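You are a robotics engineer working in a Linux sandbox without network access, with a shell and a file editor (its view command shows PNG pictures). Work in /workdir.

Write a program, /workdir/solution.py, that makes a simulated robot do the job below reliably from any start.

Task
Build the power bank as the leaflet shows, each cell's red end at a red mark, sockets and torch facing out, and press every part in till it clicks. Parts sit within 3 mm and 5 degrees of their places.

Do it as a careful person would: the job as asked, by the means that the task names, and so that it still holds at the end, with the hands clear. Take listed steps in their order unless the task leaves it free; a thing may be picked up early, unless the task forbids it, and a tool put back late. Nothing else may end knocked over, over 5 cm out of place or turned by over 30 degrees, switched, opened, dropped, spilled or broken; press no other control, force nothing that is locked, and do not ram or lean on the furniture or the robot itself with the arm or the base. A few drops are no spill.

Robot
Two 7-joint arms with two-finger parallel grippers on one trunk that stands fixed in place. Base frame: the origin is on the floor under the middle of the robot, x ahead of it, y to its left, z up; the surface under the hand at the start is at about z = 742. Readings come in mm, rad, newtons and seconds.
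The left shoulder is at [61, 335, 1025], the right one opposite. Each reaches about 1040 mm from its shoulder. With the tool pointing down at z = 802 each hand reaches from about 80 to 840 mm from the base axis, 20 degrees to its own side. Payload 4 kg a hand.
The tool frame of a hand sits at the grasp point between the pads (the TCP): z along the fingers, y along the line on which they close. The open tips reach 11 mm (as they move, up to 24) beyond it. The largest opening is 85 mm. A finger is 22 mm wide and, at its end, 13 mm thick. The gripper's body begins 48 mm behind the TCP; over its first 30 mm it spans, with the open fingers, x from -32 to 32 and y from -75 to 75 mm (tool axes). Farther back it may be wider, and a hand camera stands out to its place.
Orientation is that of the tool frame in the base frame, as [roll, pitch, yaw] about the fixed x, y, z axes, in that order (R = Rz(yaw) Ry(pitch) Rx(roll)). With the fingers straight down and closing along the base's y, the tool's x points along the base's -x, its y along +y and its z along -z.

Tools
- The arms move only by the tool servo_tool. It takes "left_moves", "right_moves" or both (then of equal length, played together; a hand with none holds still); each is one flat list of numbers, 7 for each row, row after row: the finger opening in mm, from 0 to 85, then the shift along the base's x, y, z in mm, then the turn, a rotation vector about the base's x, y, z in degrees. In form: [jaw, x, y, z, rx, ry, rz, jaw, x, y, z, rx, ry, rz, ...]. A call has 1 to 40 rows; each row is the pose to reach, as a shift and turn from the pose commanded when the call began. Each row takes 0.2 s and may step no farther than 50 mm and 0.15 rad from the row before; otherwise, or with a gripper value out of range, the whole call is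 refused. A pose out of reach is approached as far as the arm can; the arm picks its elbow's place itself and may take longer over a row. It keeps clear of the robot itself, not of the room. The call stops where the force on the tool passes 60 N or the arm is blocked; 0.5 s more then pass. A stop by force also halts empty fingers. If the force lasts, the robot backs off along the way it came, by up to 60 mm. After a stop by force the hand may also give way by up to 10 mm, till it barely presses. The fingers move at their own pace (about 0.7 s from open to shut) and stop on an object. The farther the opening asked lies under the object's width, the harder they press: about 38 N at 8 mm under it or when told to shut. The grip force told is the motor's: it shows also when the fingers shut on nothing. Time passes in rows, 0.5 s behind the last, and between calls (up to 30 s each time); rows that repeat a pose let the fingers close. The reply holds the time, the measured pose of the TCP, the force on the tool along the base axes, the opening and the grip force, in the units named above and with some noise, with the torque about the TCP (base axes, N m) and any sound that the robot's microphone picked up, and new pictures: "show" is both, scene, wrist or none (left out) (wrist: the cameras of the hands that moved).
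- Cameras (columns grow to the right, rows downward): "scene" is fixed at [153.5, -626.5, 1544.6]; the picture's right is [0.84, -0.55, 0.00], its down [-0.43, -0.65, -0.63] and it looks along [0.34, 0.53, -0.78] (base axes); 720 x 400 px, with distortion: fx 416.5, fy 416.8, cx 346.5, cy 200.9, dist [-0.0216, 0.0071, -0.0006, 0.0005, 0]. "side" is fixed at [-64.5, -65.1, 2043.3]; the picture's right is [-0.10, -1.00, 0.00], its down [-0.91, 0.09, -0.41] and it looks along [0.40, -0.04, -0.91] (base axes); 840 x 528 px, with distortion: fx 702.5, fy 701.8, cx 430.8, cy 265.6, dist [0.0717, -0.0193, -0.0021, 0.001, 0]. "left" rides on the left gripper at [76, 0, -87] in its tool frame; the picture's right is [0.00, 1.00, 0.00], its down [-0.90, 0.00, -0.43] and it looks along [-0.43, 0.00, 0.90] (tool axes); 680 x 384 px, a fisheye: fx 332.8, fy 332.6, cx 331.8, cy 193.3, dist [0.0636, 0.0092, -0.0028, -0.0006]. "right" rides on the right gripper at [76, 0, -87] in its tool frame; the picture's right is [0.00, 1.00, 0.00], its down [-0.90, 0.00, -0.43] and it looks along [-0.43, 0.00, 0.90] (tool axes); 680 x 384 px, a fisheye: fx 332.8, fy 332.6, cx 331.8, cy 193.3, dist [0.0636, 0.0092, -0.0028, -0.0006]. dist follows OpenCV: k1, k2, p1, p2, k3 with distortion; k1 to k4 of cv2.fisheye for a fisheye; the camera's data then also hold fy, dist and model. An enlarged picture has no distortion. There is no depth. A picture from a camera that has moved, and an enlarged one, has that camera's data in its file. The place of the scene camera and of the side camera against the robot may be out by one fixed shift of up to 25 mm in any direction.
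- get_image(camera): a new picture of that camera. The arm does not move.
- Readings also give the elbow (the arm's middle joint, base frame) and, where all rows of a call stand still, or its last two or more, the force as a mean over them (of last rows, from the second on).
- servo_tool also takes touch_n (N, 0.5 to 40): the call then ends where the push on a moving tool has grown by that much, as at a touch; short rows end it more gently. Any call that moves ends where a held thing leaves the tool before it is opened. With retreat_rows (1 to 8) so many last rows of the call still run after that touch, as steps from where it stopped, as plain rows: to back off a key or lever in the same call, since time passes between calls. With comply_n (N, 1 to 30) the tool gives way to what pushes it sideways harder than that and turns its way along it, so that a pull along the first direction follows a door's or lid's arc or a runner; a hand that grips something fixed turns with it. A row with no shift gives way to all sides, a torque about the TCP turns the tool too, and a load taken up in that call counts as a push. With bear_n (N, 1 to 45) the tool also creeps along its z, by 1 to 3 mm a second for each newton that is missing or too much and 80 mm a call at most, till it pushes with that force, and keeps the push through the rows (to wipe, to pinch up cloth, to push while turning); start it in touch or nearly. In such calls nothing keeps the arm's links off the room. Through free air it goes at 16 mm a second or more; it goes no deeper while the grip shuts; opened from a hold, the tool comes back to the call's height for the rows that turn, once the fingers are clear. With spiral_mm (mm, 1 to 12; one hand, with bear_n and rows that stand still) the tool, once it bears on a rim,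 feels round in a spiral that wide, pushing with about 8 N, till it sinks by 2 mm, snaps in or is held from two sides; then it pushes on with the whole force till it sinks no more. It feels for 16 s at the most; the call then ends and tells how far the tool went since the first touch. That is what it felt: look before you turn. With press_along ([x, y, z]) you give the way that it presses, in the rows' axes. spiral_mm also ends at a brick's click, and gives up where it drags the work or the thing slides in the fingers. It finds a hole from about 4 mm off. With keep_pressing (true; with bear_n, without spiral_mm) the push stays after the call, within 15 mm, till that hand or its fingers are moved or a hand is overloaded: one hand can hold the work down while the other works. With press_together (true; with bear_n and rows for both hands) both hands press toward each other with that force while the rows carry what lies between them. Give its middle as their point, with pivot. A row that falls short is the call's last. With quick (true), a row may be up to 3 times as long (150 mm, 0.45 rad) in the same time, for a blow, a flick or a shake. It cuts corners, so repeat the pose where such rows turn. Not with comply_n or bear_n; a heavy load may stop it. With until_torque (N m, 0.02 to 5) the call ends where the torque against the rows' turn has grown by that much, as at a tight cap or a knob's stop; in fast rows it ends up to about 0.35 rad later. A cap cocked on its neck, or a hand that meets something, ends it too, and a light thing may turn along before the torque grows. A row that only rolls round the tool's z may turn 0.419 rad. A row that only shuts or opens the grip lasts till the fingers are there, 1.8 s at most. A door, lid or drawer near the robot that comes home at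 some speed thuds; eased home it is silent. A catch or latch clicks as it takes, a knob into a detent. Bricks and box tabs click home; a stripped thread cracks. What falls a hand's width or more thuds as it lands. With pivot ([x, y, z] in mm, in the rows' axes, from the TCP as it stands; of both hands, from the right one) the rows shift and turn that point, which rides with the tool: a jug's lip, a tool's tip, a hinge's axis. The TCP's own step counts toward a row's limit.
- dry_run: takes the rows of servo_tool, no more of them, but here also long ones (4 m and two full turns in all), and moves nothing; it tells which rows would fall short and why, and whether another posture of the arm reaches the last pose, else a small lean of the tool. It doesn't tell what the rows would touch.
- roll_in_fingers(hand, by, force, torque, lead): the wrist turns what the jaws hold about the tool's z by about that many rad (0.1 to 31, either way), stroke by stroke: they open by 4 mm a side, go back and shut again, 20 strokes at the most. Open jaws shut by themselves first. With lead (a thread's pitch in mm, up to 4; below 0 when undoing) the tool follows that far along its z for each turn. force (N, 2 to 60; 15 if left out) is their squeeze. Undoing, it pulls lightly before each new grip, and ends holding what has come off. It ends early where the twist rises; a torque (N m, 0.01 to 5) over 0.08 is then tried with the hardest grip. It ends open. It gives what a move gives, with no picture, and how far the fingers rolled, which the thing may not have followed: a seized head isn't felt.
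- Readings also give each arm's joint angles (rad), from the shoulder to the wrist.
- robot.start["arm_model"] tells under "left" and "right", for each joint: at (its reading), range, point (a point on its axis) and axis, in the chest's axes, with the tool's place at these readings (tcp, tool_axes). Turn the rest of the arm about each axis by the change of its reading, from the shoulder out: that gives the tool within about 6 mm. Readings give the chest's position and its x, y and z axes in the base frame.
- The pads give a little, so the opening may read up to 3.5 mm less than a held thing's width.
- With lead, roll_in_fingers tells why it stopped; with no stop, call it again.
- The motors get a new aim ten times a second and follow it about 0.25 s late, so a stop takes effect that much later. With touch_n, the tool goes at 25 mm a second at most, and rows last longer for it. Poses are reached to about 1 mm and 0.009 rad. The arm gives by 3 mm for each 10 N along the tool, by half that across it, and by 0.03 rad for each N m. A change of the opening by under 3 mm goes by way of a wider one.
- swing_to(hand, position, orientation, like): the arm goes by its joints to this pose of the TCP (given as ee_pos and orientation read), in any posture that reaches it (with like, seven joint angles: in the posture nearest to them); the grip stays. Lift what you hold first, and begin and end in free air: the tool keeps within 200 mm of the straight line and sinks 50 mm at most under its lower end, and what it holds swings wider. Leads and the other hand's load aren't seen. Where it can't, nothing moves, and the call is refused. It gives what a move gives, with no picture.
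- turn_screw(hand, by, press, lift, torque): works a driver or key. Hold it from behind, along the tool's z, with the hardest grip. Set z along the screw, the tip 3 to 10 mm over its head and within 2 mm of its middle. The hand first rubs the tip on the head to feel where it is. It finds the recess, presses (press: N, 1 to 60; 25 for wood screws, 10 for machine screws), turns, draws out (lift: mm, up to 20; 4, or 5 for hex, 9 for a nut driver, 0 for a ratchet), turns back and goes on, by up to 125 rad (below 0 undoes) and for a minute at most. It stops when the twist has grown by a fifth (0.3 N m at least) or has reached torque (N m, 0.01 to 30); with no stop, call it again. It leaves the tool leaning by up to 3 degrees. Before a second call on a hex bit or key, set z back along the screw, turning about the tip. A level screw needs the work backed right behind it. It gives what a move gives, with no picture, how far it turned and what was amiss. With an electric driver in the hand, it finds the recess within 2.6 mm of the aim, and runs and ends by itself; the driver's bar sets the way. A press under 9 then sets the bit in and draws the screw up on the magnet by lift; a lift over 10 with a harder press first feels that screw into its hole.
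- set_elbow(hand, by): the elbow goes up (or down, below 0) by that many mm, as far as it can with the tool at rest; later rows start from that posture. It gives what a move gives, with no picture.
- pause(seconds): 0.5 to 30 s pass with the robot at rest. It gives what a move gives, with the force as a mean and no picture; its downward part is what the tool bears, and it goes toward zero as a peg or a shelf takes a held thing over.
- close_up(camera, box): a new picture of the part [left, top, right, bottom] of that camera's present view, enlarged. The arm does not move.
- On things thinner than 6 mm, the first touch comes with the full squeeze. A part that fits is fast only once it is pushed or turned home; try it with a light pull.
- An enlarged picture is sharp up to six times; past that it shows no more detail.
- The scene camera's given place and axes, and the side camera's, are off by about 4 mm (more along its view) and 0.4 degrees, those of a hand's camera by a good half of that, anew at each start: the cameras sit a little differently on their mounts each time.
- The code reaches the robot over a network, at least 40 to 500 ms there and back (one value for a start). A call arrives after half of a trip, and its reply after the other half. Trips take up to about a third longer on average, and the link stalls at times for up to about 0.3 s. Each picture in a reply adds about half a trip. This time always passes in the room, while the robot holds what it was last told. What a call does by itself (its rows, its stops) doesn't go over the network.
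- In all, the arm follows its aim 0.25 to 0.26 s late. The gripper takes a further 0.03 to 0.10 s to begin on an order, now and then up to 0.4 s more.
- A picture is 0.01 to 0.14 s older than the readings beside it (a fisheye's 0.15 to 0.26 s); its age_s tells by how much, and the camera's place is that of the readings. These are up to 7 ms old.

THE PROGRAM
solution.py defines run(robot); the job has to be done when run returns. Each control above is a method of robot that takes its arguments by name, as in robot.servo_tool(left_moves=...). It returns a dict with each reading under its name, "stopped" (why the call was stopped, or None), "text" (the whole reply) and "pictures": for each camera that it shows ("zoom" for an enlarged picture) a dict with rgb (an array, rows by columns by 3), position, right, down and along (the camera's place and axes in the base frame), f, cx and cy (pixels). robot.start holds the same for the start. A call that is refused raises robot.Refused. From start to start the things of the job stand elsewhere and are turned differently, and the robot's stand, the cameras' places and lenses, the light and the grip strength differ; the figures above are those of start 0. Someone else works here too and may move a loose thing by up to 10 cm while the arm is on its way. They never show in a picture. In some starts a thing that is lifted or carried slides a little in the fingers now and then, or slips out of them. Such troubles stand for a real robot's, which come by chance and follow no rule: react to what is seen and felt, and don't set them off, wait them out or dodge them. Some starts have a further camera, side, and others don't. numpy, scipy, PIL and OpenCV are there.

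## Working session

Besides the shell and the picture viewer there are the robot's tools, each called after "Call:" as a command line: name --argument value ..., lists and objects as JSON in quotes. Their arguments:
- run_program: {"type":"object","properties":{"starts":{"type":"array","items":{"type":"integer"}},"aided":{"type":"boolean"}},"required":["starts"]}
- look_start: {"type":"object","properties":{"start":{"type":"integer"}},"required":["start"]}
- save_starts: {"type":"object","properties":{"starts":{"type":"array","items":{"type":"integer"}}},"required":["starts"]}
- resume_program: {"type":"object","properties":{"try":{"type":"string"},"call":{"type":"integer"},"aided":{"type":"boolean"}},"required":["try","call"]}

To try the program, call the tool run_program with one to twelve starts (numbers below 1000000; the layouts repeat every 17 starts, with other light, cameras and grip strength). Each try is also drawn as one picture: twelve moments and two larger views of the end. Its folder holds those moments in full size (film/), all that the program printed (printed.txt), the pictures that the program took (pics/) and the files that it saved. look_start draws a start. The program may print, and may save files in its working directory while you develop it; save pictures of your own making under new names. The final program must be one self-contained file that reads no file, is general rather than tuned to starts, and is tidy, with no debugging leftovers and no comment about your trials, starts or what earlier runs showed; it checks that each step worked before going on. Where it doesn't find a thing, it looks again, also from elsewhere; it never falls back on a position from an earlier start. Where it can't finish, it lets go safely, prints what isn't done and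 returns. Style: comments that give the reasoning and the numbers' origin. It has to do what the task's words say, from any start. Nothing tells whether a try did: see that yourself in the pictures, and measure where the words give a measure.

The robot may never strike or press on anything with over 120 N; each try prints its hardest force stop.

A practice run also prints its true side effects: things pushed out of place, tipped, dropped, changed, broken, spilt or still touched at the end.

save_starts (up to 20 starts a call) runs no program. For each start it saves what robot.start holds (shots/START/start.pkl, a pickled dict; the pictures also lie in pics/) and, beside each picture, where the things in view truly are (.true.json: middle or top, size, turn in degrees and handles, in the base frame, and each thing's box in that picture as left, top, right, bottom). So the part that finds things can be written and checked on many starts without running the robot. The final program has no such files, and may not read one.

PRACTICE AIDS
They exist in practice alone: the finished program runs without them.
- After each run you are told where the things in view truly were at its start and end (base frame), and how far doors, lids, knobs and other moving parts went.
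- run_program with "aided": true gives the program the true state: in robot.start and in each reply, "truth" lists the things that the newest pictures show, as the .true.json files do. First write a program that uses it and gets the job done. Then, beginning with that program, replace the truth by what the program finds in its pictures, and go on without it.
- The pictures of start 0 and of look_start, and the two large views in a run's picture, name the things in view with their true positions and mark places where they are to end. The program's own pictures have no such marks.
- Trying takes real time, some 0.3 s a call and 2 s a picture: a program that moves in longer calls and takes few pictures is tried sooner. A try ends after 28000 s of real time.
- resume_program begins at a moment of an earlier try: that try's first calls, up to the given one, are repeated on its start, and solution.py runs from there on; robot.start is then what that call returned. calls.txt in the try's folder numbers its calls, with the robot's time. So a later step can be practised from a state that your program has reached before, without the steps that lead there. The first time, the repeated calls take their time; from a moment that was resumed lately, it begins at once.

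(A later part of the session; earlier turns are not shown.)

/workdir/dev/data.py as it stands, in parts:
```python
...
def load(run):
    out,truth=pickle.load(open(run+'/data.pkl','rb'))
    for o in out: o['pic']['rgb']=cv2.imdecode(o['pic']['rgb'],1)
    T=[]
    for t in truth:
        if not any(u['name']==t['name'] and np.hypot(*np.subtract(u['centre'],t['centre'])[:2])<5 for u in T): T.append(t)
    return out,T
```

```bash
cd /workdir; for s in 265 262; do echo == $s; sed -n '/stock 5\|stock 6\|stock 7/,$p' runs/036_start$s/trace.txt | grep -v "settle\|fit bottom" | cut -c1-150 | head -105; done
```

```text
== 265
[149 256] stock 566.0 [('grey deck', 407, 2, 741), ('white deck', 538, 48, 739), ('cell', 379, 171, 743), ('cell', 240, 18, 738), ('cell', 430, 169, 7
[149 256] pick
[149 256]   plan right [0. 0. 0. 6. 0. 0. 0. 0.] [247.63 -26.57 741.26] y0.0 t0.0 ov 0.0 tool [ -0.  -0. 302.]
[154 274]    tidy 2 [ 22.  33. -43. 112.  31.  47.  98.] [ 38.  27. -19. 113.  13.  42. 116.] [ 268. -253. 1381.]
[156 275]    fit button m0.99 e1.00 [246.44 -25.17 741.76] y0.0 t0.1 d [-1.19  1.39  0.5 ] [0.03 0.06 0.  ] pic [156]
[156 275] HOLE 1.01 156
[156 275]   plan right [0. 0. 0. 6. 0. 0. 0. 0.] [246.44 -25.17 741.76] y0.0 t0.1 ov 0.0 tool [  0.   0. 302.]
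[158 280]    feel 5 free tool-goal [ 0.02 -0.4  -0.76] z 795.6 F [-0.1  0.3 -0.9]
[161 282]    fit button m1.00 e1.00 [245.7  -24.94 742.44] y0.0 t0.1 d [-0.73  0.23  0.69] [ 0.    0.01 -0.  ] pic [161]
[161 282]    fit button m1.00 e1.00 [246.4  -25.07 741.69] y0.0 t0.1 d [ 0.69 -0.13 -0.75] [-0.02  0.01  0.  ] pic [161, 156]
[162 285]    feel 4 free tool-goal [ 0.07 -0.03 -0.39] z 767.9 F [ 0.  -0.4  0.9]
[163 287]    grip 0 14.8 F [-0.8  0.5 -0.1]
[163 287]       q right [ 50.  36. -12. 123.  19.  23. 103.] [246.4 -25.2 768.1] y-179.6 t0.2
[164 288] turn_over
[164 288] set_aside
[164 288]    to [ 270.   -100.    804.41] y176.7 t0.0 risk [0.8 0.7 0.6 0.5 0.4 0.4 0.3 0.3 0.2 0.2]
[165 294]    to [ 246.05 -124.    799.41] y-179.6 t0.0 risk [0.2 0.2 0.2 0.3 0.4 0.4 0.5 0.6 0.6 0.8]
[167 300]    feel 3 touch tool-goal [ 0.65 -0.    8.69] z 768.1 F [-0.2 -0.6  0.1]
[167 300] let_go
[168 301]    grip 22 21.4 F [ 0.4 -0.1 -0.4]
[168 301]       q right [ 41.  32.  -9. 137.  23.  12. 110.] [ 246.7 -124.   768.1] y-179.7 t0.0
[172 318]    feel 3 free tool-goal [-0.41  0.14 -0.07] z 767.8 F [ 0.1 -0.3  0.6]
[173 319]    grip 0 15.4 F [-0.3 -0.1  0.8]
[173 319]       q right [ 54.  33.  26. 142. -74.  25. -22.] [ 250.4 -131.9  767.9] y-61.8 t10.0
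[175 331]    feel 1.5 touch tool-goal [-0.4  -0.08  6.53] z 763.9 F [-0.1 -0.9  0. ]
[176 332]    grip 19 19.0 F [-0.1 -0.5  0.3]
[176 332]       q right [  96.   68.   17.   97.   19.   74. -158.] [ 236.9 -106.3  763.9] y-61.6 t66.0
[179 341]    feel 3 free tool-goal [-0.31 -0.16  0.93] z 770.3 F [-0.1 -0.5  0.2]
[180 342]    grip 0 14.6 F [ 0.6 -0.1  1.7]
[180 342]       q right [  19.   33.  -20.  140.    6.    8. -104.] [ 250.6 -132.2  770.4] y-62.0 t10.0
[182 351]    feel 1.5 touch tool-goal [0.1  0.02 8.23] z 765.6 F [0.1 0.8 0.4]
[183 352]    grip 19 18.8 F [-0.7 -0.5  0.1]
[183 352]       q right [  95.   67.   17.   97.   19.   74. -158.] [ 237.4 -106.3  765.6] y-62.5 t66.0
[185 358] stock [('button', '[ 246.65 -123.98  741.69] y0.0 t0.0')]
[185 358] pick
[185 358]   plan right [0. 0. 0. 6. 0. 0. 0. 0.] [ 246.65 -123.98  741.69] y0.0 t0.0 ov 0.0 tool [  0.   0. 312.]
[189 375]    tidy 2 [-11.  53. -87. 125.  60.  68.  73.] [ 31.  19. -12. 126.   6.  36. 132.] [ 383. -402. 1282.]
[192 377]    fit button m0.82 e1.00 [ 244.84 -121.16  742.18] y0.0 t0.1 d [-1.81  2.83  0.49] [-0.01  0.1   0.  ] pic [192]
[192 377] HOLE 0.65 192
[192 377]   plan right [0. 0. 0. 6. 0. 0. 0. 0.] [ 244.84 -121.16  742.18] y0.0 t0.1 ov 0.0 tool [  0.   0. 312.]
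[194 382]    feel 5 free tool-goal [-0.13  0.18 -0.28] z 796.5 F [-0.3  0.  -0.5]
[196 383]    fit button m0.98 e1.00 [ 243.44 -120.83  743.35] y0.0 t0.1 d [-1.4   0.33  1.17] [-0.01  0.03 -0.  ] pic [196]
[196 383]    fit button m0.93 e0.96 [ 244.75 -120.97  741.81] y0.0 t0.1 d [ 1.31 -0.13 -1.54] [-0.05  0.01  0.  ] pic [196, 192]
[197 386]    feel 4 free tool-goal [-0.71 -0.55 -0.71] z 767.7 F [-0.3  0.5 -0.2]
[198 388]    grip 0 14.6 F [-0.3  0.2  0.6]
[198 388]       q right [ 44.  31.  -5. 137.  12.  12. 120.] [ 244.6 -121.1  768. ] y-180.0 t0.1
[199 389] turn_over
[199 389] set_aside
[199 389]    to [ 250.  -120.   804.2] y179.4 t0.1 risk [0.8 0.8 0.8 0.8 0.8 0.8 0.6 0.6 0.6 0.6]
[200 392]    to [ 245.8  -120.    799.19] y-180.0 t0.0 risk [0.6 0.6 0.6 0.6 0.6 0.8 0.8 0.8 0.8 0.8]
[202 398]    feel 3 touch tool-goal [-0.    0.    8.81] z 768.0 F [ 0.  -0.1 -0.2]
[202 398] let_go
[203 399]    grip 22 21.8 F [-0.6  0.2  0.1]
[203 399]       q right [ 44.  31.  -5. 137.  14.  12. 118.] [ 245.8 -120.   768. ] y-180.0 t0.1
[207 416]    feel 3 touch tool-goal [-0.46  0.16 -0.37] z 767.5 F [1.1 0.3 0.5]
[208 417]    grip 0 15.3 F [0.2 0.3 0.5]
[208 417]       q right [ 60.  34.  32. 141. -75.  29. -20.] [ 250.1 -127.6  767.7] y-61.3 t10.0
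[210 429]    feel 1.5 touch tool-goal [ 0.16 -0.19  6.13] z 763.5 F [-0.2 -0.4  0.3]
[211 431]    grip 19 18.9 F [-0.1 -0.3  0.4]
[211 431]       q right [  96.   68.   17.   97.   20.   75. -158.] [ 236.5 -102.6  763.5] y-61.6 t66.0
[214 439]    feel 3 free tool-goal [-0.26 -0.54  0.03] z 769.4 F [0.  0.6 1.5]
[215 441]    grip 0 15.0 F [-0.2  0.1  0.5]
[215 441]       q right [  20.   33.  -20.  140.    7.    8. -105.] [ 250.1 -128.5  769.6] y-61.3 t10.0
[217 449]    feel 1.5 touch tool-goal [-0.14 -0.09  9.63] z 767.0 F [ 0.7 -0.2  1.2]
[218 450]    grip 19 19.0 F [0.2 0.2 0.1]
[218 450]       q right [  96.   67.   16.   97.   20.   75. -158.] [ 236.3 -102.5  767. ] y-61.2 t65.8
[220 456] stock [('button', '[ 246.   -119.96  741.81] y0.0 t0.1')]
[220 456] pick
[220 456]   plan left [0. 0. 0. 6. 0. 0. 0. 0.] [ 246.   -119.96  741.81] y0.0 t0.1 ov 0.0 tool [ 0.  0. 68.]
[224 476]    tidy 1 [ 42.  43. -35.  89.  28.  57.  96.] [ 50.  39. -19.  89.  15.  54. 105.] [ 277.  148. 1337.]
[227 478]    fit button m0.99 e1.00 [ 243.76 -116.02  742.35] y0.0 t0.1 d [-2.24  3.94  0.53] [0.02 0.09 0.  ] pic [227]
[227 478] HOLE 1.0 227
[227 478]   plan left [0. 0. 0. 6. 0. 0. 0. 0.] [ 243.76 -116.02  742.35] y0.0 t0.1 ov 0.0 tool [ 0.  0. 68.]
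[229 483]    feel 5 free tool-goal [-0.04  1.13  0.35] z 797.3 F [ 0.1 -0.8 -0.3]
[231 484]    fit button m0.99 e1.00 [ 242.39 -115.95  742.92] y0.0 t0.1 d [-1.37  0.08  0.57] [-0.01  0.01  0.  ] pic [231]
[231 484]    fit button m0.99 e1.00 [ 243.71 -116.02  741.18] y0.0 t0.1 d [ 1.32 -0.08 -1.73] [-0.   -0.01  0.  ] pic [231, 227]
[233 488]    feel 4 free tool-goal [-0.55  0.77 -0.48] z 767.3 F [ 1.   0.  -0.6]
[234 490]    grip 0 15.0 F [0.2 0.1 0.3]
[234 490]       q left [ 58.  45. -16.  99.  18.  39.  97.] [ 243.3 -115.1  768.3] y179.8 t0.2
[235 491] turn_over
[235 491] set_aside
[235 491]    to [237.7  -60.   800.12] y179.8 t0.0 risk [0.9 0.9 0.9 0.9 0.9 0.9 1.1 1.1 1.1 1.1]
[237 500]    feel 3 touch tool-goal [-0.1   0.2   8.28] z 768.4 F [-1.3  0.1  0.2]
[237 500] let_go
[238 502]    grip 22 22.3 F [-0.3  0.  -0.9]
[238 502]       q left [ 55.  41. -15. 109.  19.  32.  97.] [237.6 -59.8 768.4] y179.4 t0.2
[242 517]    feel 3 free tool-goal [ 0.51  0.64 -0.27] z 767.6 F [-1.5  0.8  0.2]
[243 518]    grip 0 14.9 F [-0.2  0.   1. ]
[243 518]       q left [ 78.  42.  30. 114. -52.  39. -55.] [245.  -52.8 767.8] y44.7 t9.9
[244 524] TROUBLE in go the left arm did not reach its goal
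[245 526]    grip 19 19.1 F [0.  0.3 1. ]
[245 526]       q left [  94.   59.   10.   84.   25.   71. -142.] [229.7 -67.4 774.9] y37.4 t44.8
[245 526] recover
[246 526] TROUBLE in go the left arm did not reach its goal
[247 527] TROUBLE in go the left arm did not reach its goal
[248 528] TROUBLE in go the left arm did not reach its goal
[249 529] TROUBLE in go the left arm did not reach its goal
[249 529] real 407 cpu 28
== 262
[148 251] stock 566.0 [('white deck', 520, -77, 741), ('cell', 334, 64, 739), ('cell', 520, 84, 739), ('cell', 372, 166, 744), ('cell', 461, 188, 744)
[148 251] pick
[148 251]   plan right [ 0. 90.  0.  6.  0.  0.  0.  0.] [ 343.94 -175.71  741.84] y0.0 t0.1 ov 0.0 tool [-0. -0. 61.]
[151 257]    fit button m1.00 e1.00 [ 342.83 -174.98  742.38] y0.0 t0.1 d [-1.11  0.73  0.54] [-0.09 -0.02 -0.  ] pic [151]
[151 257] HOLE 1.0 151
[151 257]   plan right [ 0. 90.  0.  6.  0.  0.  0.  0.] [ 342.83 -174.98  742.38] y0.0 t0.1 ov 0.0 tool [-0. -0. 61.]
[153 261]    feel 5 free tool-goal [-0.9   0.14 -0.18] z 796.8 F [ 0.6 -0.1 -0.4]
[156 263]    fit button m1.00 e1.00 [ 342.73 -176.03  743.28] y0.0 t0.2 d [-0.11 -1.06  0.9 ] [-0.02  0.   -0.  ] pic [156]
[156 263]    fit button m1.00 e1.00 [ 342.77 -175.05  742.07] y0.0 t0.2 d [ 0.04  0.99 -1.21] [-0.05 -0.06  0.  ] pic [156, 151]
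[157 266]    feel 4 free tool-goal [0.08 0.05 0.93] z 769.6 F [ 0.2 -0.2 -1.1]
[158 267]    grip 0 14.8 F [-0.2 -1.  -0.7]
[158 267]       q right [ 42.  33.  18. 130. -30.  20. -89.] [ 342.7 -174.9  769.5] y-90.1 t0.0
[159 269] turn_over
[159 269] set_aside
[159 269]    to [ 310.   -340.    806.04] y-94.8 t0.1 risk [0.  0.2 1.  1.  0.4 0.  0.1 0.3 0.1 0. ]
[160 277]    to [ 362.   -367.85  801.03] y-90.1 t0.0 risk [0.  0.  0.  0.1 0.2 0.1 0.1 0.2 0.1 0. ]
[162 284]    feel 3 touch tool-goal [0.3  0.35 8.17] z 769.2 F [-0.3 -1.3  0.4]
[162 284] let_go
[163 286]    grip 22 22.2 F [ 0.3 -0.5  0.1]
[163 286]       q right [  4.  32.  15. 133. -28.  17. -55.] [ 362.1 -367.6  769.2] y-90.2 t0.2
[166 292]    feel 3 free tool-goal [-0.49 -0.02  0.63] z 769.1 F [ 0.2 -0.5  0.2]
[167 293]    grip 0 14.8 F [0.6 0.4 0.5]
[167 293]       q right [-16.  32.   4. 136. -50.  15. -50.] [ 357.4 -375.7  769.1] y-117.5 t9.8
[169 300]    feel 1.5 touch tool-goal [-0.42 -0.17 15.73] z 773.7 F [0.1 0.2 0.7]
[170 301]    grip 19 18.7 F [ 0.3  0.4 -1.2]
[170 301]       q right [  59.   80.   54.   94.  -10.   74. -123.] [ 371.  -350.   773.9] y-117.2 t65.7
[173 309]    feel 3 free tool-goal [ 0.11  0.28 -0.67] z 769.3 F [0.4 0.9 0.7]
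[174 311]    grip 0 15.1 F [ 1.3 -0.6  1.4]
[174 311]       q right [-11.  32.  10. 136. -53.  19. -47.] [ 358.3 -375.6  770.5] y-117.8 t9.6
[176 317]    feel 1.5 touch tool-goal [-0.12  0.13 15.93] z 773.9 F [-0.9  0.5  0.6]
[177 318]    grip 19 18.8 F [ 0.1 -0.3  2. ]
[177 318]       q right [  59.   81.   55.   94.  -11.   76. -122.] [ 371.3 -349.8  774.2] y-117.9 t66.1
[179 324] stock [('button', '[ 362.23 -367.62  741.77] y0.0 t0.2')]
[179 324] pick
[179 324]   plan right [ 0. 30.  0.  6.  0.  0.  0.  0.] [ 362.23 -367.62  741.77] y0.0 t0.2 ov 0.0 tool [ 0.  0. 38.]
[181 329]    tidy 1 [  30.   23.   46.  126.  -26.   41. -117.] [  24.   22.   36.  125.  -20.   39. -124.] [ 214. -250. 1409.]
[183 330]    fit button m0.01 e0.07 [ 363.82 -361.48  741.84] y0.0 t0.2 d [1.6  6.14 0.07] [-0.01  0.   -0.  ] pic [183]
[183 330]    fit button m0.01 e0.07 [ 363.64 -361.94  743.44] y-0.0 t1.0 d [1.41 5.68 1.66] [-1.    0.15 -0.  ] pic [183]
[183 330]    fit button m0.01 e0.08 [ 361.1  -361.41  743.  ] y0.0 t18.4 d [1.02 6.21 1.2 ] [0.21 0.3  0.02] pic [183]
[183 330]    fit button m0.01 e0.09 [ 366.18 -362.06  743.83] y-0.0 t17.5 d [1.92 5.56 1.13] [-1.03  0.42  0.  ] pic [183]
[183 330]    fit button m0.02 e0.14 [ 364.6  -360.45  744.13] y0.4 t15.2 d [2.36 5.07 0.41] [-2.93  1.52  0.01] pic [183]
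[183 330]    fit button m0.01 e0.07 [ 362.39 -363.28  743.83] y0.1 t18.8 d [0.16 5.97 3.69] [-0.84 -0.42  0.  ] pic [183]
[183 330] TROUBLE in pick the button is not where it was
[183 330] recover
[192 339]    fit button m0.53 e0.54 [ 366.35 -352.31  741.63] y120.0 t0.0 d [-0.45 -0.15  0.03] [ 0.01 -0.02 -0.  ] pic [192]
[192 339]    fit button m0.53 e0.54 [ 366.35 -352.31  741.63] y-60.0 t0.0 d [0.45 0.15 0.03] [-0.01  0.02 -0.  ] pic [192]
[192 339]   scan - [] + [('button', '[ 366.35 -352.31  741.63] y0.0 t0.0')]
[192 339] pick
[192 339]   plan right [ 0. 90.  0.  6.  0.  0.  0.  0.] [ 366.35 -352.31  741.63] y0.0 t0.0 ov 0.0 tool [ 0.  0. 95.]
[195 343]    fit button m0.45 e0.51 [ 366.   -353.13  741.67] y-0.0 t0.0 d [-0.35 -0.82  0.03] [-0.   -0.03 -0.  ] pic [195]
[195 343] HOLE 1.19 195
[195 343]    fit board m0.81 e0.87 [ 377.39 -304.76  739.97] y-154.5 t0.8 d [ 0.25 -0.76  0.01] [-0.    0.01 -0.05] pic [195]
[195 343]   plan right [ 0. 90.  0.  6.  0.  0.  0.  0.] [ 366.   -353.13  741.67] y-0.0 t0.0 ov 0.0 tool [ 0. -0. 95.]
[197 348]    feel 5 free tool-goal [-0.9  -0.66 -0.17] z 796.1 F [ 0.4  0.2 -0.4]
[200 350]    fit button m0.73 e0.73 [ 366.48 -349.85  741.83] y-0.0 t0.0 d [0.48 3.28 0.16] [-0.01 -0.01  0.  ] pic [200]
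[200 350]    fit button m0.45 e0.45 [ 366.5  -350.68  742.46] y-0.0 t0.0 d [ 0.03 -0.83  0.63] [-0.    0.02 -0.  ] pic [200, 195]
[202 354]    feel 4 free tool-goal [-0.41  0.28  0.14] z 769.2 F [-0.9  0.1 -0.8]
[203 355]    grip 0 16.0 F [-1.  -0.6 -0.3]
[203 355]       q right [  6.  32.  13. 133. -23.  17. -63.] [ 366.9 -350.3  769.1] y-90.3 t0.4
[204 356]    grip 26 27.0 F [ 0.  -0.7 -0.9]
[204 356]       q right [  6.  32.  13. 133. -23.  17. -63.] [ 366.9 -350.3  769.1] y-90.3 t0.4
[204 356] TROUBLE in pick the fingers did not close on the button
[204 356] recover
[211 364]   scan - [] + []
[211 364] pick
[211 364]   plan right [ 0. 60.  0.  6.  0.  0.  0.  0.] [ 366.5  -350.68  742.46] y0.0 t0.0 ov 0.0 tool [ 0.  0. 64.]
[214 368]    fit button m0.41 e0.44 [ 366.68 -351.75  742.48] y0.0 t0.0 d [ 0.17 -1.07  0.02] [0.01 0.02 0.  ] pic [214]
[214 368]    fit button m0.45 e0.49 [ 366.88 -350.55  746.57] y-0.0 t5.2 d [0.38 0.13 4.11] [ 5.18 -0.53  0.01] pic [214]
[214 368]    fit button m0.49 e0.55 [ 366.85 -349.01  737.76] y-0.5 t12.5 d [ 4.25  1.67 -3.97] [ 2.22 -5.72 -0.34] pic [214]
[214 368]    fit button m0.43 e0.47 [ 368.72 -350.93  738.46] y0.1 t19.8 d [-1.6  -0.25 -4.1 ] [ 5.82 -0.97  0.11] pic [214]
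[214 368]    fit button m0.32 e0.36 [ 367.02 -350.23  748.93] y-1.3 t20.0 d [ 0.51 -0.04  6.4 ] [ 1.61 -4.14  0.05] pic [214]
[214 368]    fit button m0.34 e0.36 [ 366.42 -352.76  743.76] y-0.4 t6.5 d [-0.08  0.1   0.99] [12.65  3.62  0.37] pic [214]
[214 368] TROUBLE in pick the button is not where it was
[214 368] recover
[229 382]    fit button m0.35 e0.44 [ 366.66 -353.29  741.61] y130.0 t0.0 d [-0.13  1.86  0.01] [-0. -0.  0.] pic [229]
[229 382]    fit button m0.35 e0.44 [ 366.66 -353.29  741.61] y-50.0 t0.0 d [ 0.13 -1.86  0.01] [0. 0. 0.] pic [229]
[229 382]    fit button m0.38 e0.45 [ 367.12 -350.5   743.78] y130.1 t3.4 d [ 1.72 -0.29  2.18] [ 1.68 -2.96  0.18] pic [229]
[229 382]    fit button m0.31 e0.38 [ 368.54 -351.03  740.08] y130.3 t15.2 d [ 3.31 -1.04 -0.93] [-1.17 -2.82  0.26] pic [229]
[229 382]    fit button m0.39 e0.45 [ 366.8  -350.25  742.37] y129.8 t15.4 d [-0.23 -0.2   0.47] [-1.01  2.59 -0.15] pic [229]
[229 382]    fit button m0.44 e0.53 [ 366.23 -355.6   748.02] y132.4 t15.5 d [-1.62  3.    5.36] [-5.48  9.27 -0.07] pic [229]
[229 382]    fit button m0.35 e0.46 [ 367.91 -352.62  739.62] y129.2 t12.3 d [-0.42  3.53 -1.35] [ 5.92  2.23 -0.19] pic [229]
[229 382]    fit button m0.37 e0.45 [ 367.12 -350.5   743.78] y-49.9 t3.4 d [-1.72  0.29  2.18] [-1.68  2.96  0.18] pic [229]
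[229 382]    fit button m0.37 e0.42 [ 366.77 -350.33  742.48] y-50.2 t15.6 d [0.23 0.13 0.59] [ 0.71 -2.46 -0.15] pic [229]
[229 382]    fit button m0.29 e0.36 [ 368.53 -351.09  740.03] y-49.7 t15.4 d [-3.29  0.99 -0.99] [0.71 2.58 0.25] pic [229]
[229 382]    fit button m0.35 e0.46 [ 367.91 -352.62  739.62] y-50.8 t12.3 d [ 0.42 -3.53 -1.35] [-5.92 -2.21 -0.19] pic [229]
[229 382]    fit button m0.46 e0.53 [ 366.23 -355.61  748.01] y-47.6 t15.5 d [ 1.63 -3.01  5.35] [ 5.48 -9.23 -0.07] pic [229]
[229 382]   scan - [] + [('button', '[ 366.23 -355.61  748.01] y-0.9 t15.5')]
[234 389]   scan - [] + []
[234 389] pick
[234 389]   plan right [ 0. 60.  0.  6.  0.  0.  0.  0.] [ 366.23 -355.61  748.01] y-0.9 t15.5 ov 0.0 tool [-15.   3.  49.]
[237 395]    fit button m0.28 e0.35 [ 366.54 -351.56  747.03] y-0.9 t15.5 d [0.31 4.17 0.13] [-0.01 -0.03 -0.  ] pic [237]
[237 395]    fit button m0.42 e0.47 [ 365.97 -355.44  749.  ] y-0.1 t16.8 d [-0.32 -0.09  0.99] [-1.72 -2.91  0.02] pic [237]
[237 395]    fit button m0.19 e0.22 [ 365.59 -352.41  745.79] y-5.0 t24.9 d [ 2.36  3.67 -1.06] [-1.77 -2.98 -0.05] pic [237]
[237 395]    fit button m0.25 e0.28 [ 366.78 -352.81  751.27] y0.0 t15.3 d [-0.96  1.86  4.01] [ 0.16 10.93 -0.99] pic [237]
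[237 395]    fit button m0.36 e0.39 [ 366.6  -351.29  744.97] y-1.0 t2.2 d [ 0.48  1.7  -2.84] [-2.6  -1.19 -0.09] pic [237]
[237 395]    fit button m0.99 e1.00 [ 365.84 -355.34  752.36] y-7.9 t73.2 d [-0.64  0.33  4.16] [-39.04   8.95   0.17] pic [237]
[237 395] HOLE 1.11 237
[237 395]    fit board m0.87 e0.91 [ 377.69 -304.6   739.6 ] y-154.6 t0.8 d [-0.35 -0.02 -0.37] [-0.02  0.05 -0.08] pic [237]
[237 395]   plan right [  4.8  90.    0.    6.  -16.    0.    0.    0. ] [ 365.84 -355.34  752.36] y-9.6 t73.2 ov 0.0 tool [-56.  11.  47.]
[239 401]    tidy 1 [  62.   61.   34.   98.   10.   70. -136.] [  50.   57.   15.   97.   23.   74. -151.] [ 242.   -7. 1223.]
[240 404]    feel 5 free tool-goal [ 0.23 -0.15  0.46] z 782.5 F [ 0.6 -0.5  0.4]
[243 406]    fit button m0.72 e0.84 [ 366.68 -354.38  749.69] y-9.6 t73.2 d [0.8  2.84 0.28] [-0.03  0.01  0.  ] pic [243]
[243 406]    fit button m0.82 e0.95 [ 366.35 -355.02  748.49] y-9.8 t73.3 d [-0.15  0.95 -1.  ] [-0.1   0.21 -0.  ] pic [243, 237]
[245 410]    feel 4 touch tool-goal [-0.18  3.57  2.77] z 765.7 F [0.1 0.5 0.2]
[245 410] TROUBLE in pick the fingers met something beside the button
```

```bash
cd /workdir; tail -8 runs/036_start265/calls.txt | cut -c1-400; python3 - <<'E'
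import pickle,numpy as np
np.set_printoptions(precision=1,suppress=True,linewidth=170)
log=pickle.load(open('runs/036_start265/log.pkl','rb'))[0]
for n,k,r in log[242:249]:
    print(n,{a:np.reshape(b,(-1,7))[[0,-1]].round(1).tolist() for a,b in k.items() if 'moves' in a},len(k.get('left_moves',[]))//7,r['stopped'],r['left_ee_pos'],np.degrees(r['left_joint angles']),r['left_elbow'],r['right_elbow'],r['left_force'],r['clock'])
print(r.keys())
E
```

```text
242 517.1 s servo_tool
243 518.4 s servo_tool
244 524.5 s servo_tool
245 525.7 s servo_tool
246 526.5 s servo_tool
247 527.4 s servo_tool
248 528.2 s servo_tool
249 529.1 s servo_tool
servo_tool {'left_moves': [[0.0, 0.0, 0.0, 0.0, -0.0, 0.0, -0.0], [0.0, 0.0, 0.0, 0.0, -0.0, 0.0, -0.0]]} 2 None [245.0, -52.8, 767.8] [ 77.9  42.   30.5 113.9 -51.6  39.1 -55.2] [122.5, 54.6, 1336.3] [181.3, -398.1, 1421.3] [-0.2, 0.0, 1.0] 518.4
servo_tool {'left_moves': [[0.0, 0.0, 0.0, 6.0, 0.0, -0.0, -0.0], [0.0, -20.8, -20.4, 5.5, 53.2, -54.3, -0.0]]} 22 None [229.6, -67.5, 774.9] [  94.1   58.7    9.7   84.3   25.5   71.1 -141.8] [40.8, -31.3, 1243.8] [181.3, -398.1, 1421.3] [-0.3, -0.7, -0.5] 524.5
servo_tool {'left_moves': [[19.0, 0.0, 0.0, 0.0, -0.0, 0.0, 0.0], [19.0, 0.0, 0.0, 0.0, -0.0, 0.0, 0.0]]} 2 None [229.7, -67.4, 774.9] [  94.    58.7    9.7   84.4   25.5   71.1 -141.8] [40.0, -31.9, 1241.9] [181.3, -398.1, 1421.3] [0.0, 0.3, 1.0] 525.7
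servo_tool {'left_moves': [[19.0, -6.3, -6.2, 8.9, 0.0, 0.0, -0.0], [19.0, -12.6, -12.3, 17.7, -0.0, 0.0, 0.0]]} 4 None [229.7, -67.4, 774.9] [  94.    58.7    9.7   84.4   25.5   71.1 -141.8] [40.0, -31.9, 1241.9] [181.3, -398.1, 1421.3] [-0.4, 0.2, 0.5] 526.5
servo_tool {'left_moves': [[19.0, 0.0, 0.0, 7.0, -0.0, 0.0, 0.0], [19.0, 230.3, 427.4, 205.1, -43.3, 16.2, 48.0]]} 29 None [229.6, -67.5, 775.9] [  94.    58.5    9.7   84.4   25.5   71.2 -141.7] [40.0, -31.9, 1241.9] [181.3, -398.1, 1421.3] [0.0, 0.1, 0.9] 527.4
servo_tool {'left_moves': [[19.0, 0.0, 0.0, 7.0, -0.0, 0.0, 0.0], [19.0, 230.4, 427.5, 204.1, -43.3, 16.2, 48.0]]} 29 None [229.6, -67.5, 775.9] [  94.    58.6    9.7   84.4   25.5   71.2 -141.7] [40.0, -31.9, 1241.9] [181.3, -398.1, 1421.3] [0.9, -0.2, -1.3] 528.2
servo_tool {'left_moves': [[19.0, 0.0, 0.0, 7.0, -0.0, 0.0, 0.0], [19.0, 230.4, 427.5, 204.1, -43.3, 16.2, 48.0]]} 29 None [229.6, -67.5, 775.9] [  94.    58.6    9.7   84.4   25.5   71.2 -141.7] [40.0, -31.9, 1241.9] [181.3, -398.1, 1421.3] [0.5, -0.3, 0.0] 529.1
dict_keys(['stopped', 'clock', 'left_ee_pos', 'left_orientation', 'left_force', 'left_moment', 'left_opening', 'left_gripper_force', 'left_joint angles', 'left_elbow', 'left hand out of reach, approached as far as the arm can', 'right_ee_pos', 'right_orientation', 'right_force', 'right_moment', 'right_opening', 'right_gripper_force', 'right_joint angles', 'right_elbow', "left joints allow a turn about the tool's z of", 'chest position', 'chest axes'])
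```

View /workdir/runs/036_start265/film.png

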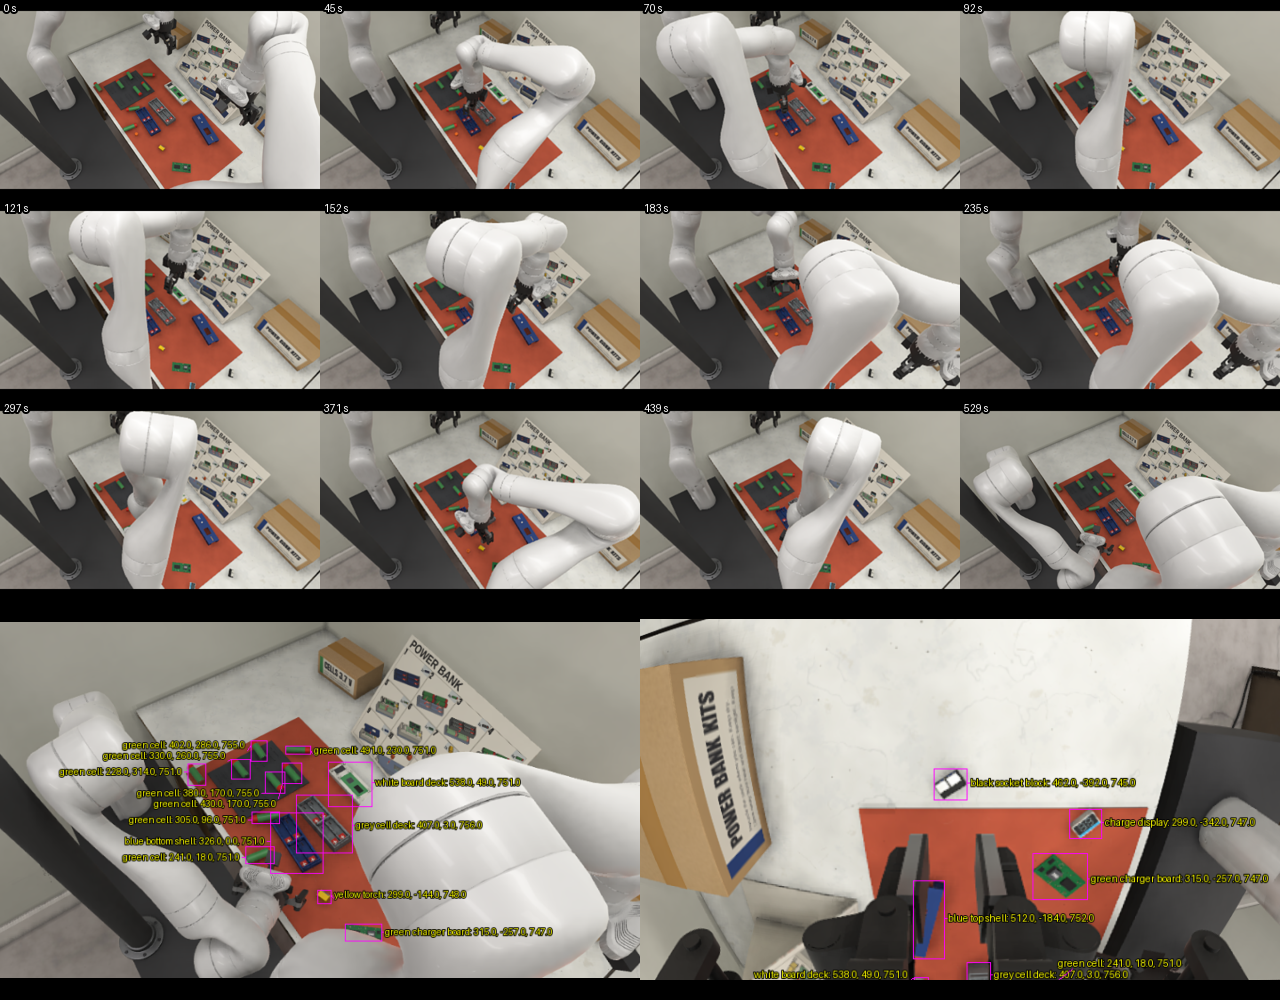

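```bash
cd /workdir; python3 - <<'E'
import pickle,glob,numpy as np
log=pickle.load(open('runs/036_start265/log.pkl','rb'))[0]
for n,k,r in log[243:247]:
    print({a:b for a,b in r.items() if 'reach' in a or 'allow' in a})
E
grep -c "did not reach" runs/*/trace.txt | grep -v ":0"; sed -n '/def tidy/,/def look/p' src/50_arm.py
```

```text
{'left hand out of reach, approached as far as the arm can': "row 15 (row 15: the arm would meet the robot's body; short by 3.0 mm and 0.14 rad)", "left joints allow a turn about the tool's z of": [0.0, 0.0]}
{"left joints allow a turn about the tool's z of": [0.0, 0.0]}
{'left hand out of reach, approached as far as the arm can': 'row 1 (row 1: the arm would meet the other arm; short by 13.0 mm and 0.0 rad)', "left joints allow a turn about the tool's z of": [0.0, 0.0]}
{'left hand out of reach, approached as far as the arm can': 'row 1 (row 1: the arm would meet the other arm; short by 6.0 mm and 0.0 rad)', "left joints allow a turn about the tool's z of": [0.0, 0.0]}
runs/015_start0/trace.txt:1
runs/017_start121/trace.txt:7
runs/018_start135/trace.txt:1
runs/036_start265/trace.txt:5
    def tidy(self):
        """Brings the elbow back to the top, where the roll has its full range."""
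        for _ in range(3):
            sideways = np.cross((0, 0, 1), unit(self.wrist(self.aim) * (1, 1, 0)))
            if abs((self.read('elbow') - self.shoulder) @ sideways) > 70:
                self.call('set_elbow', hand=self.side, by=100)

    def park(self):
        """Waits high at its own side of the table."""
        goal = flat(460, PARKING[self.side], 980, 90 * self.sign) @ DOWN
        if norm((self.aim - goal)[:3, 3]) > 20:
            self.go(raised(self.aim, max(0, 880 - self.aim[2, 3])), goal)

    def wake(self):
        """Takes the elbow-up posture from which all later moves are planned."""
        if min(self.joints[[1, 5]]) < 0:
            goal = flat(520, -335 * self.sign, 1000, 90 * self.sign) @ DOWN
            like = np.radians([0, 25, 0, 85, 0, 70, -90])
            self.call('swing_to', hand=self.side, position=goal[:3, 3].tolist(), like=like.tolist(),
                      orientation=Rotation.from_matrix(goal[:3, :3]).as_euler('xyz').tolist())
            self.aim = self.tool
        self.park()
        self.tidy()

    def look(self, points=None, margin=8):
```

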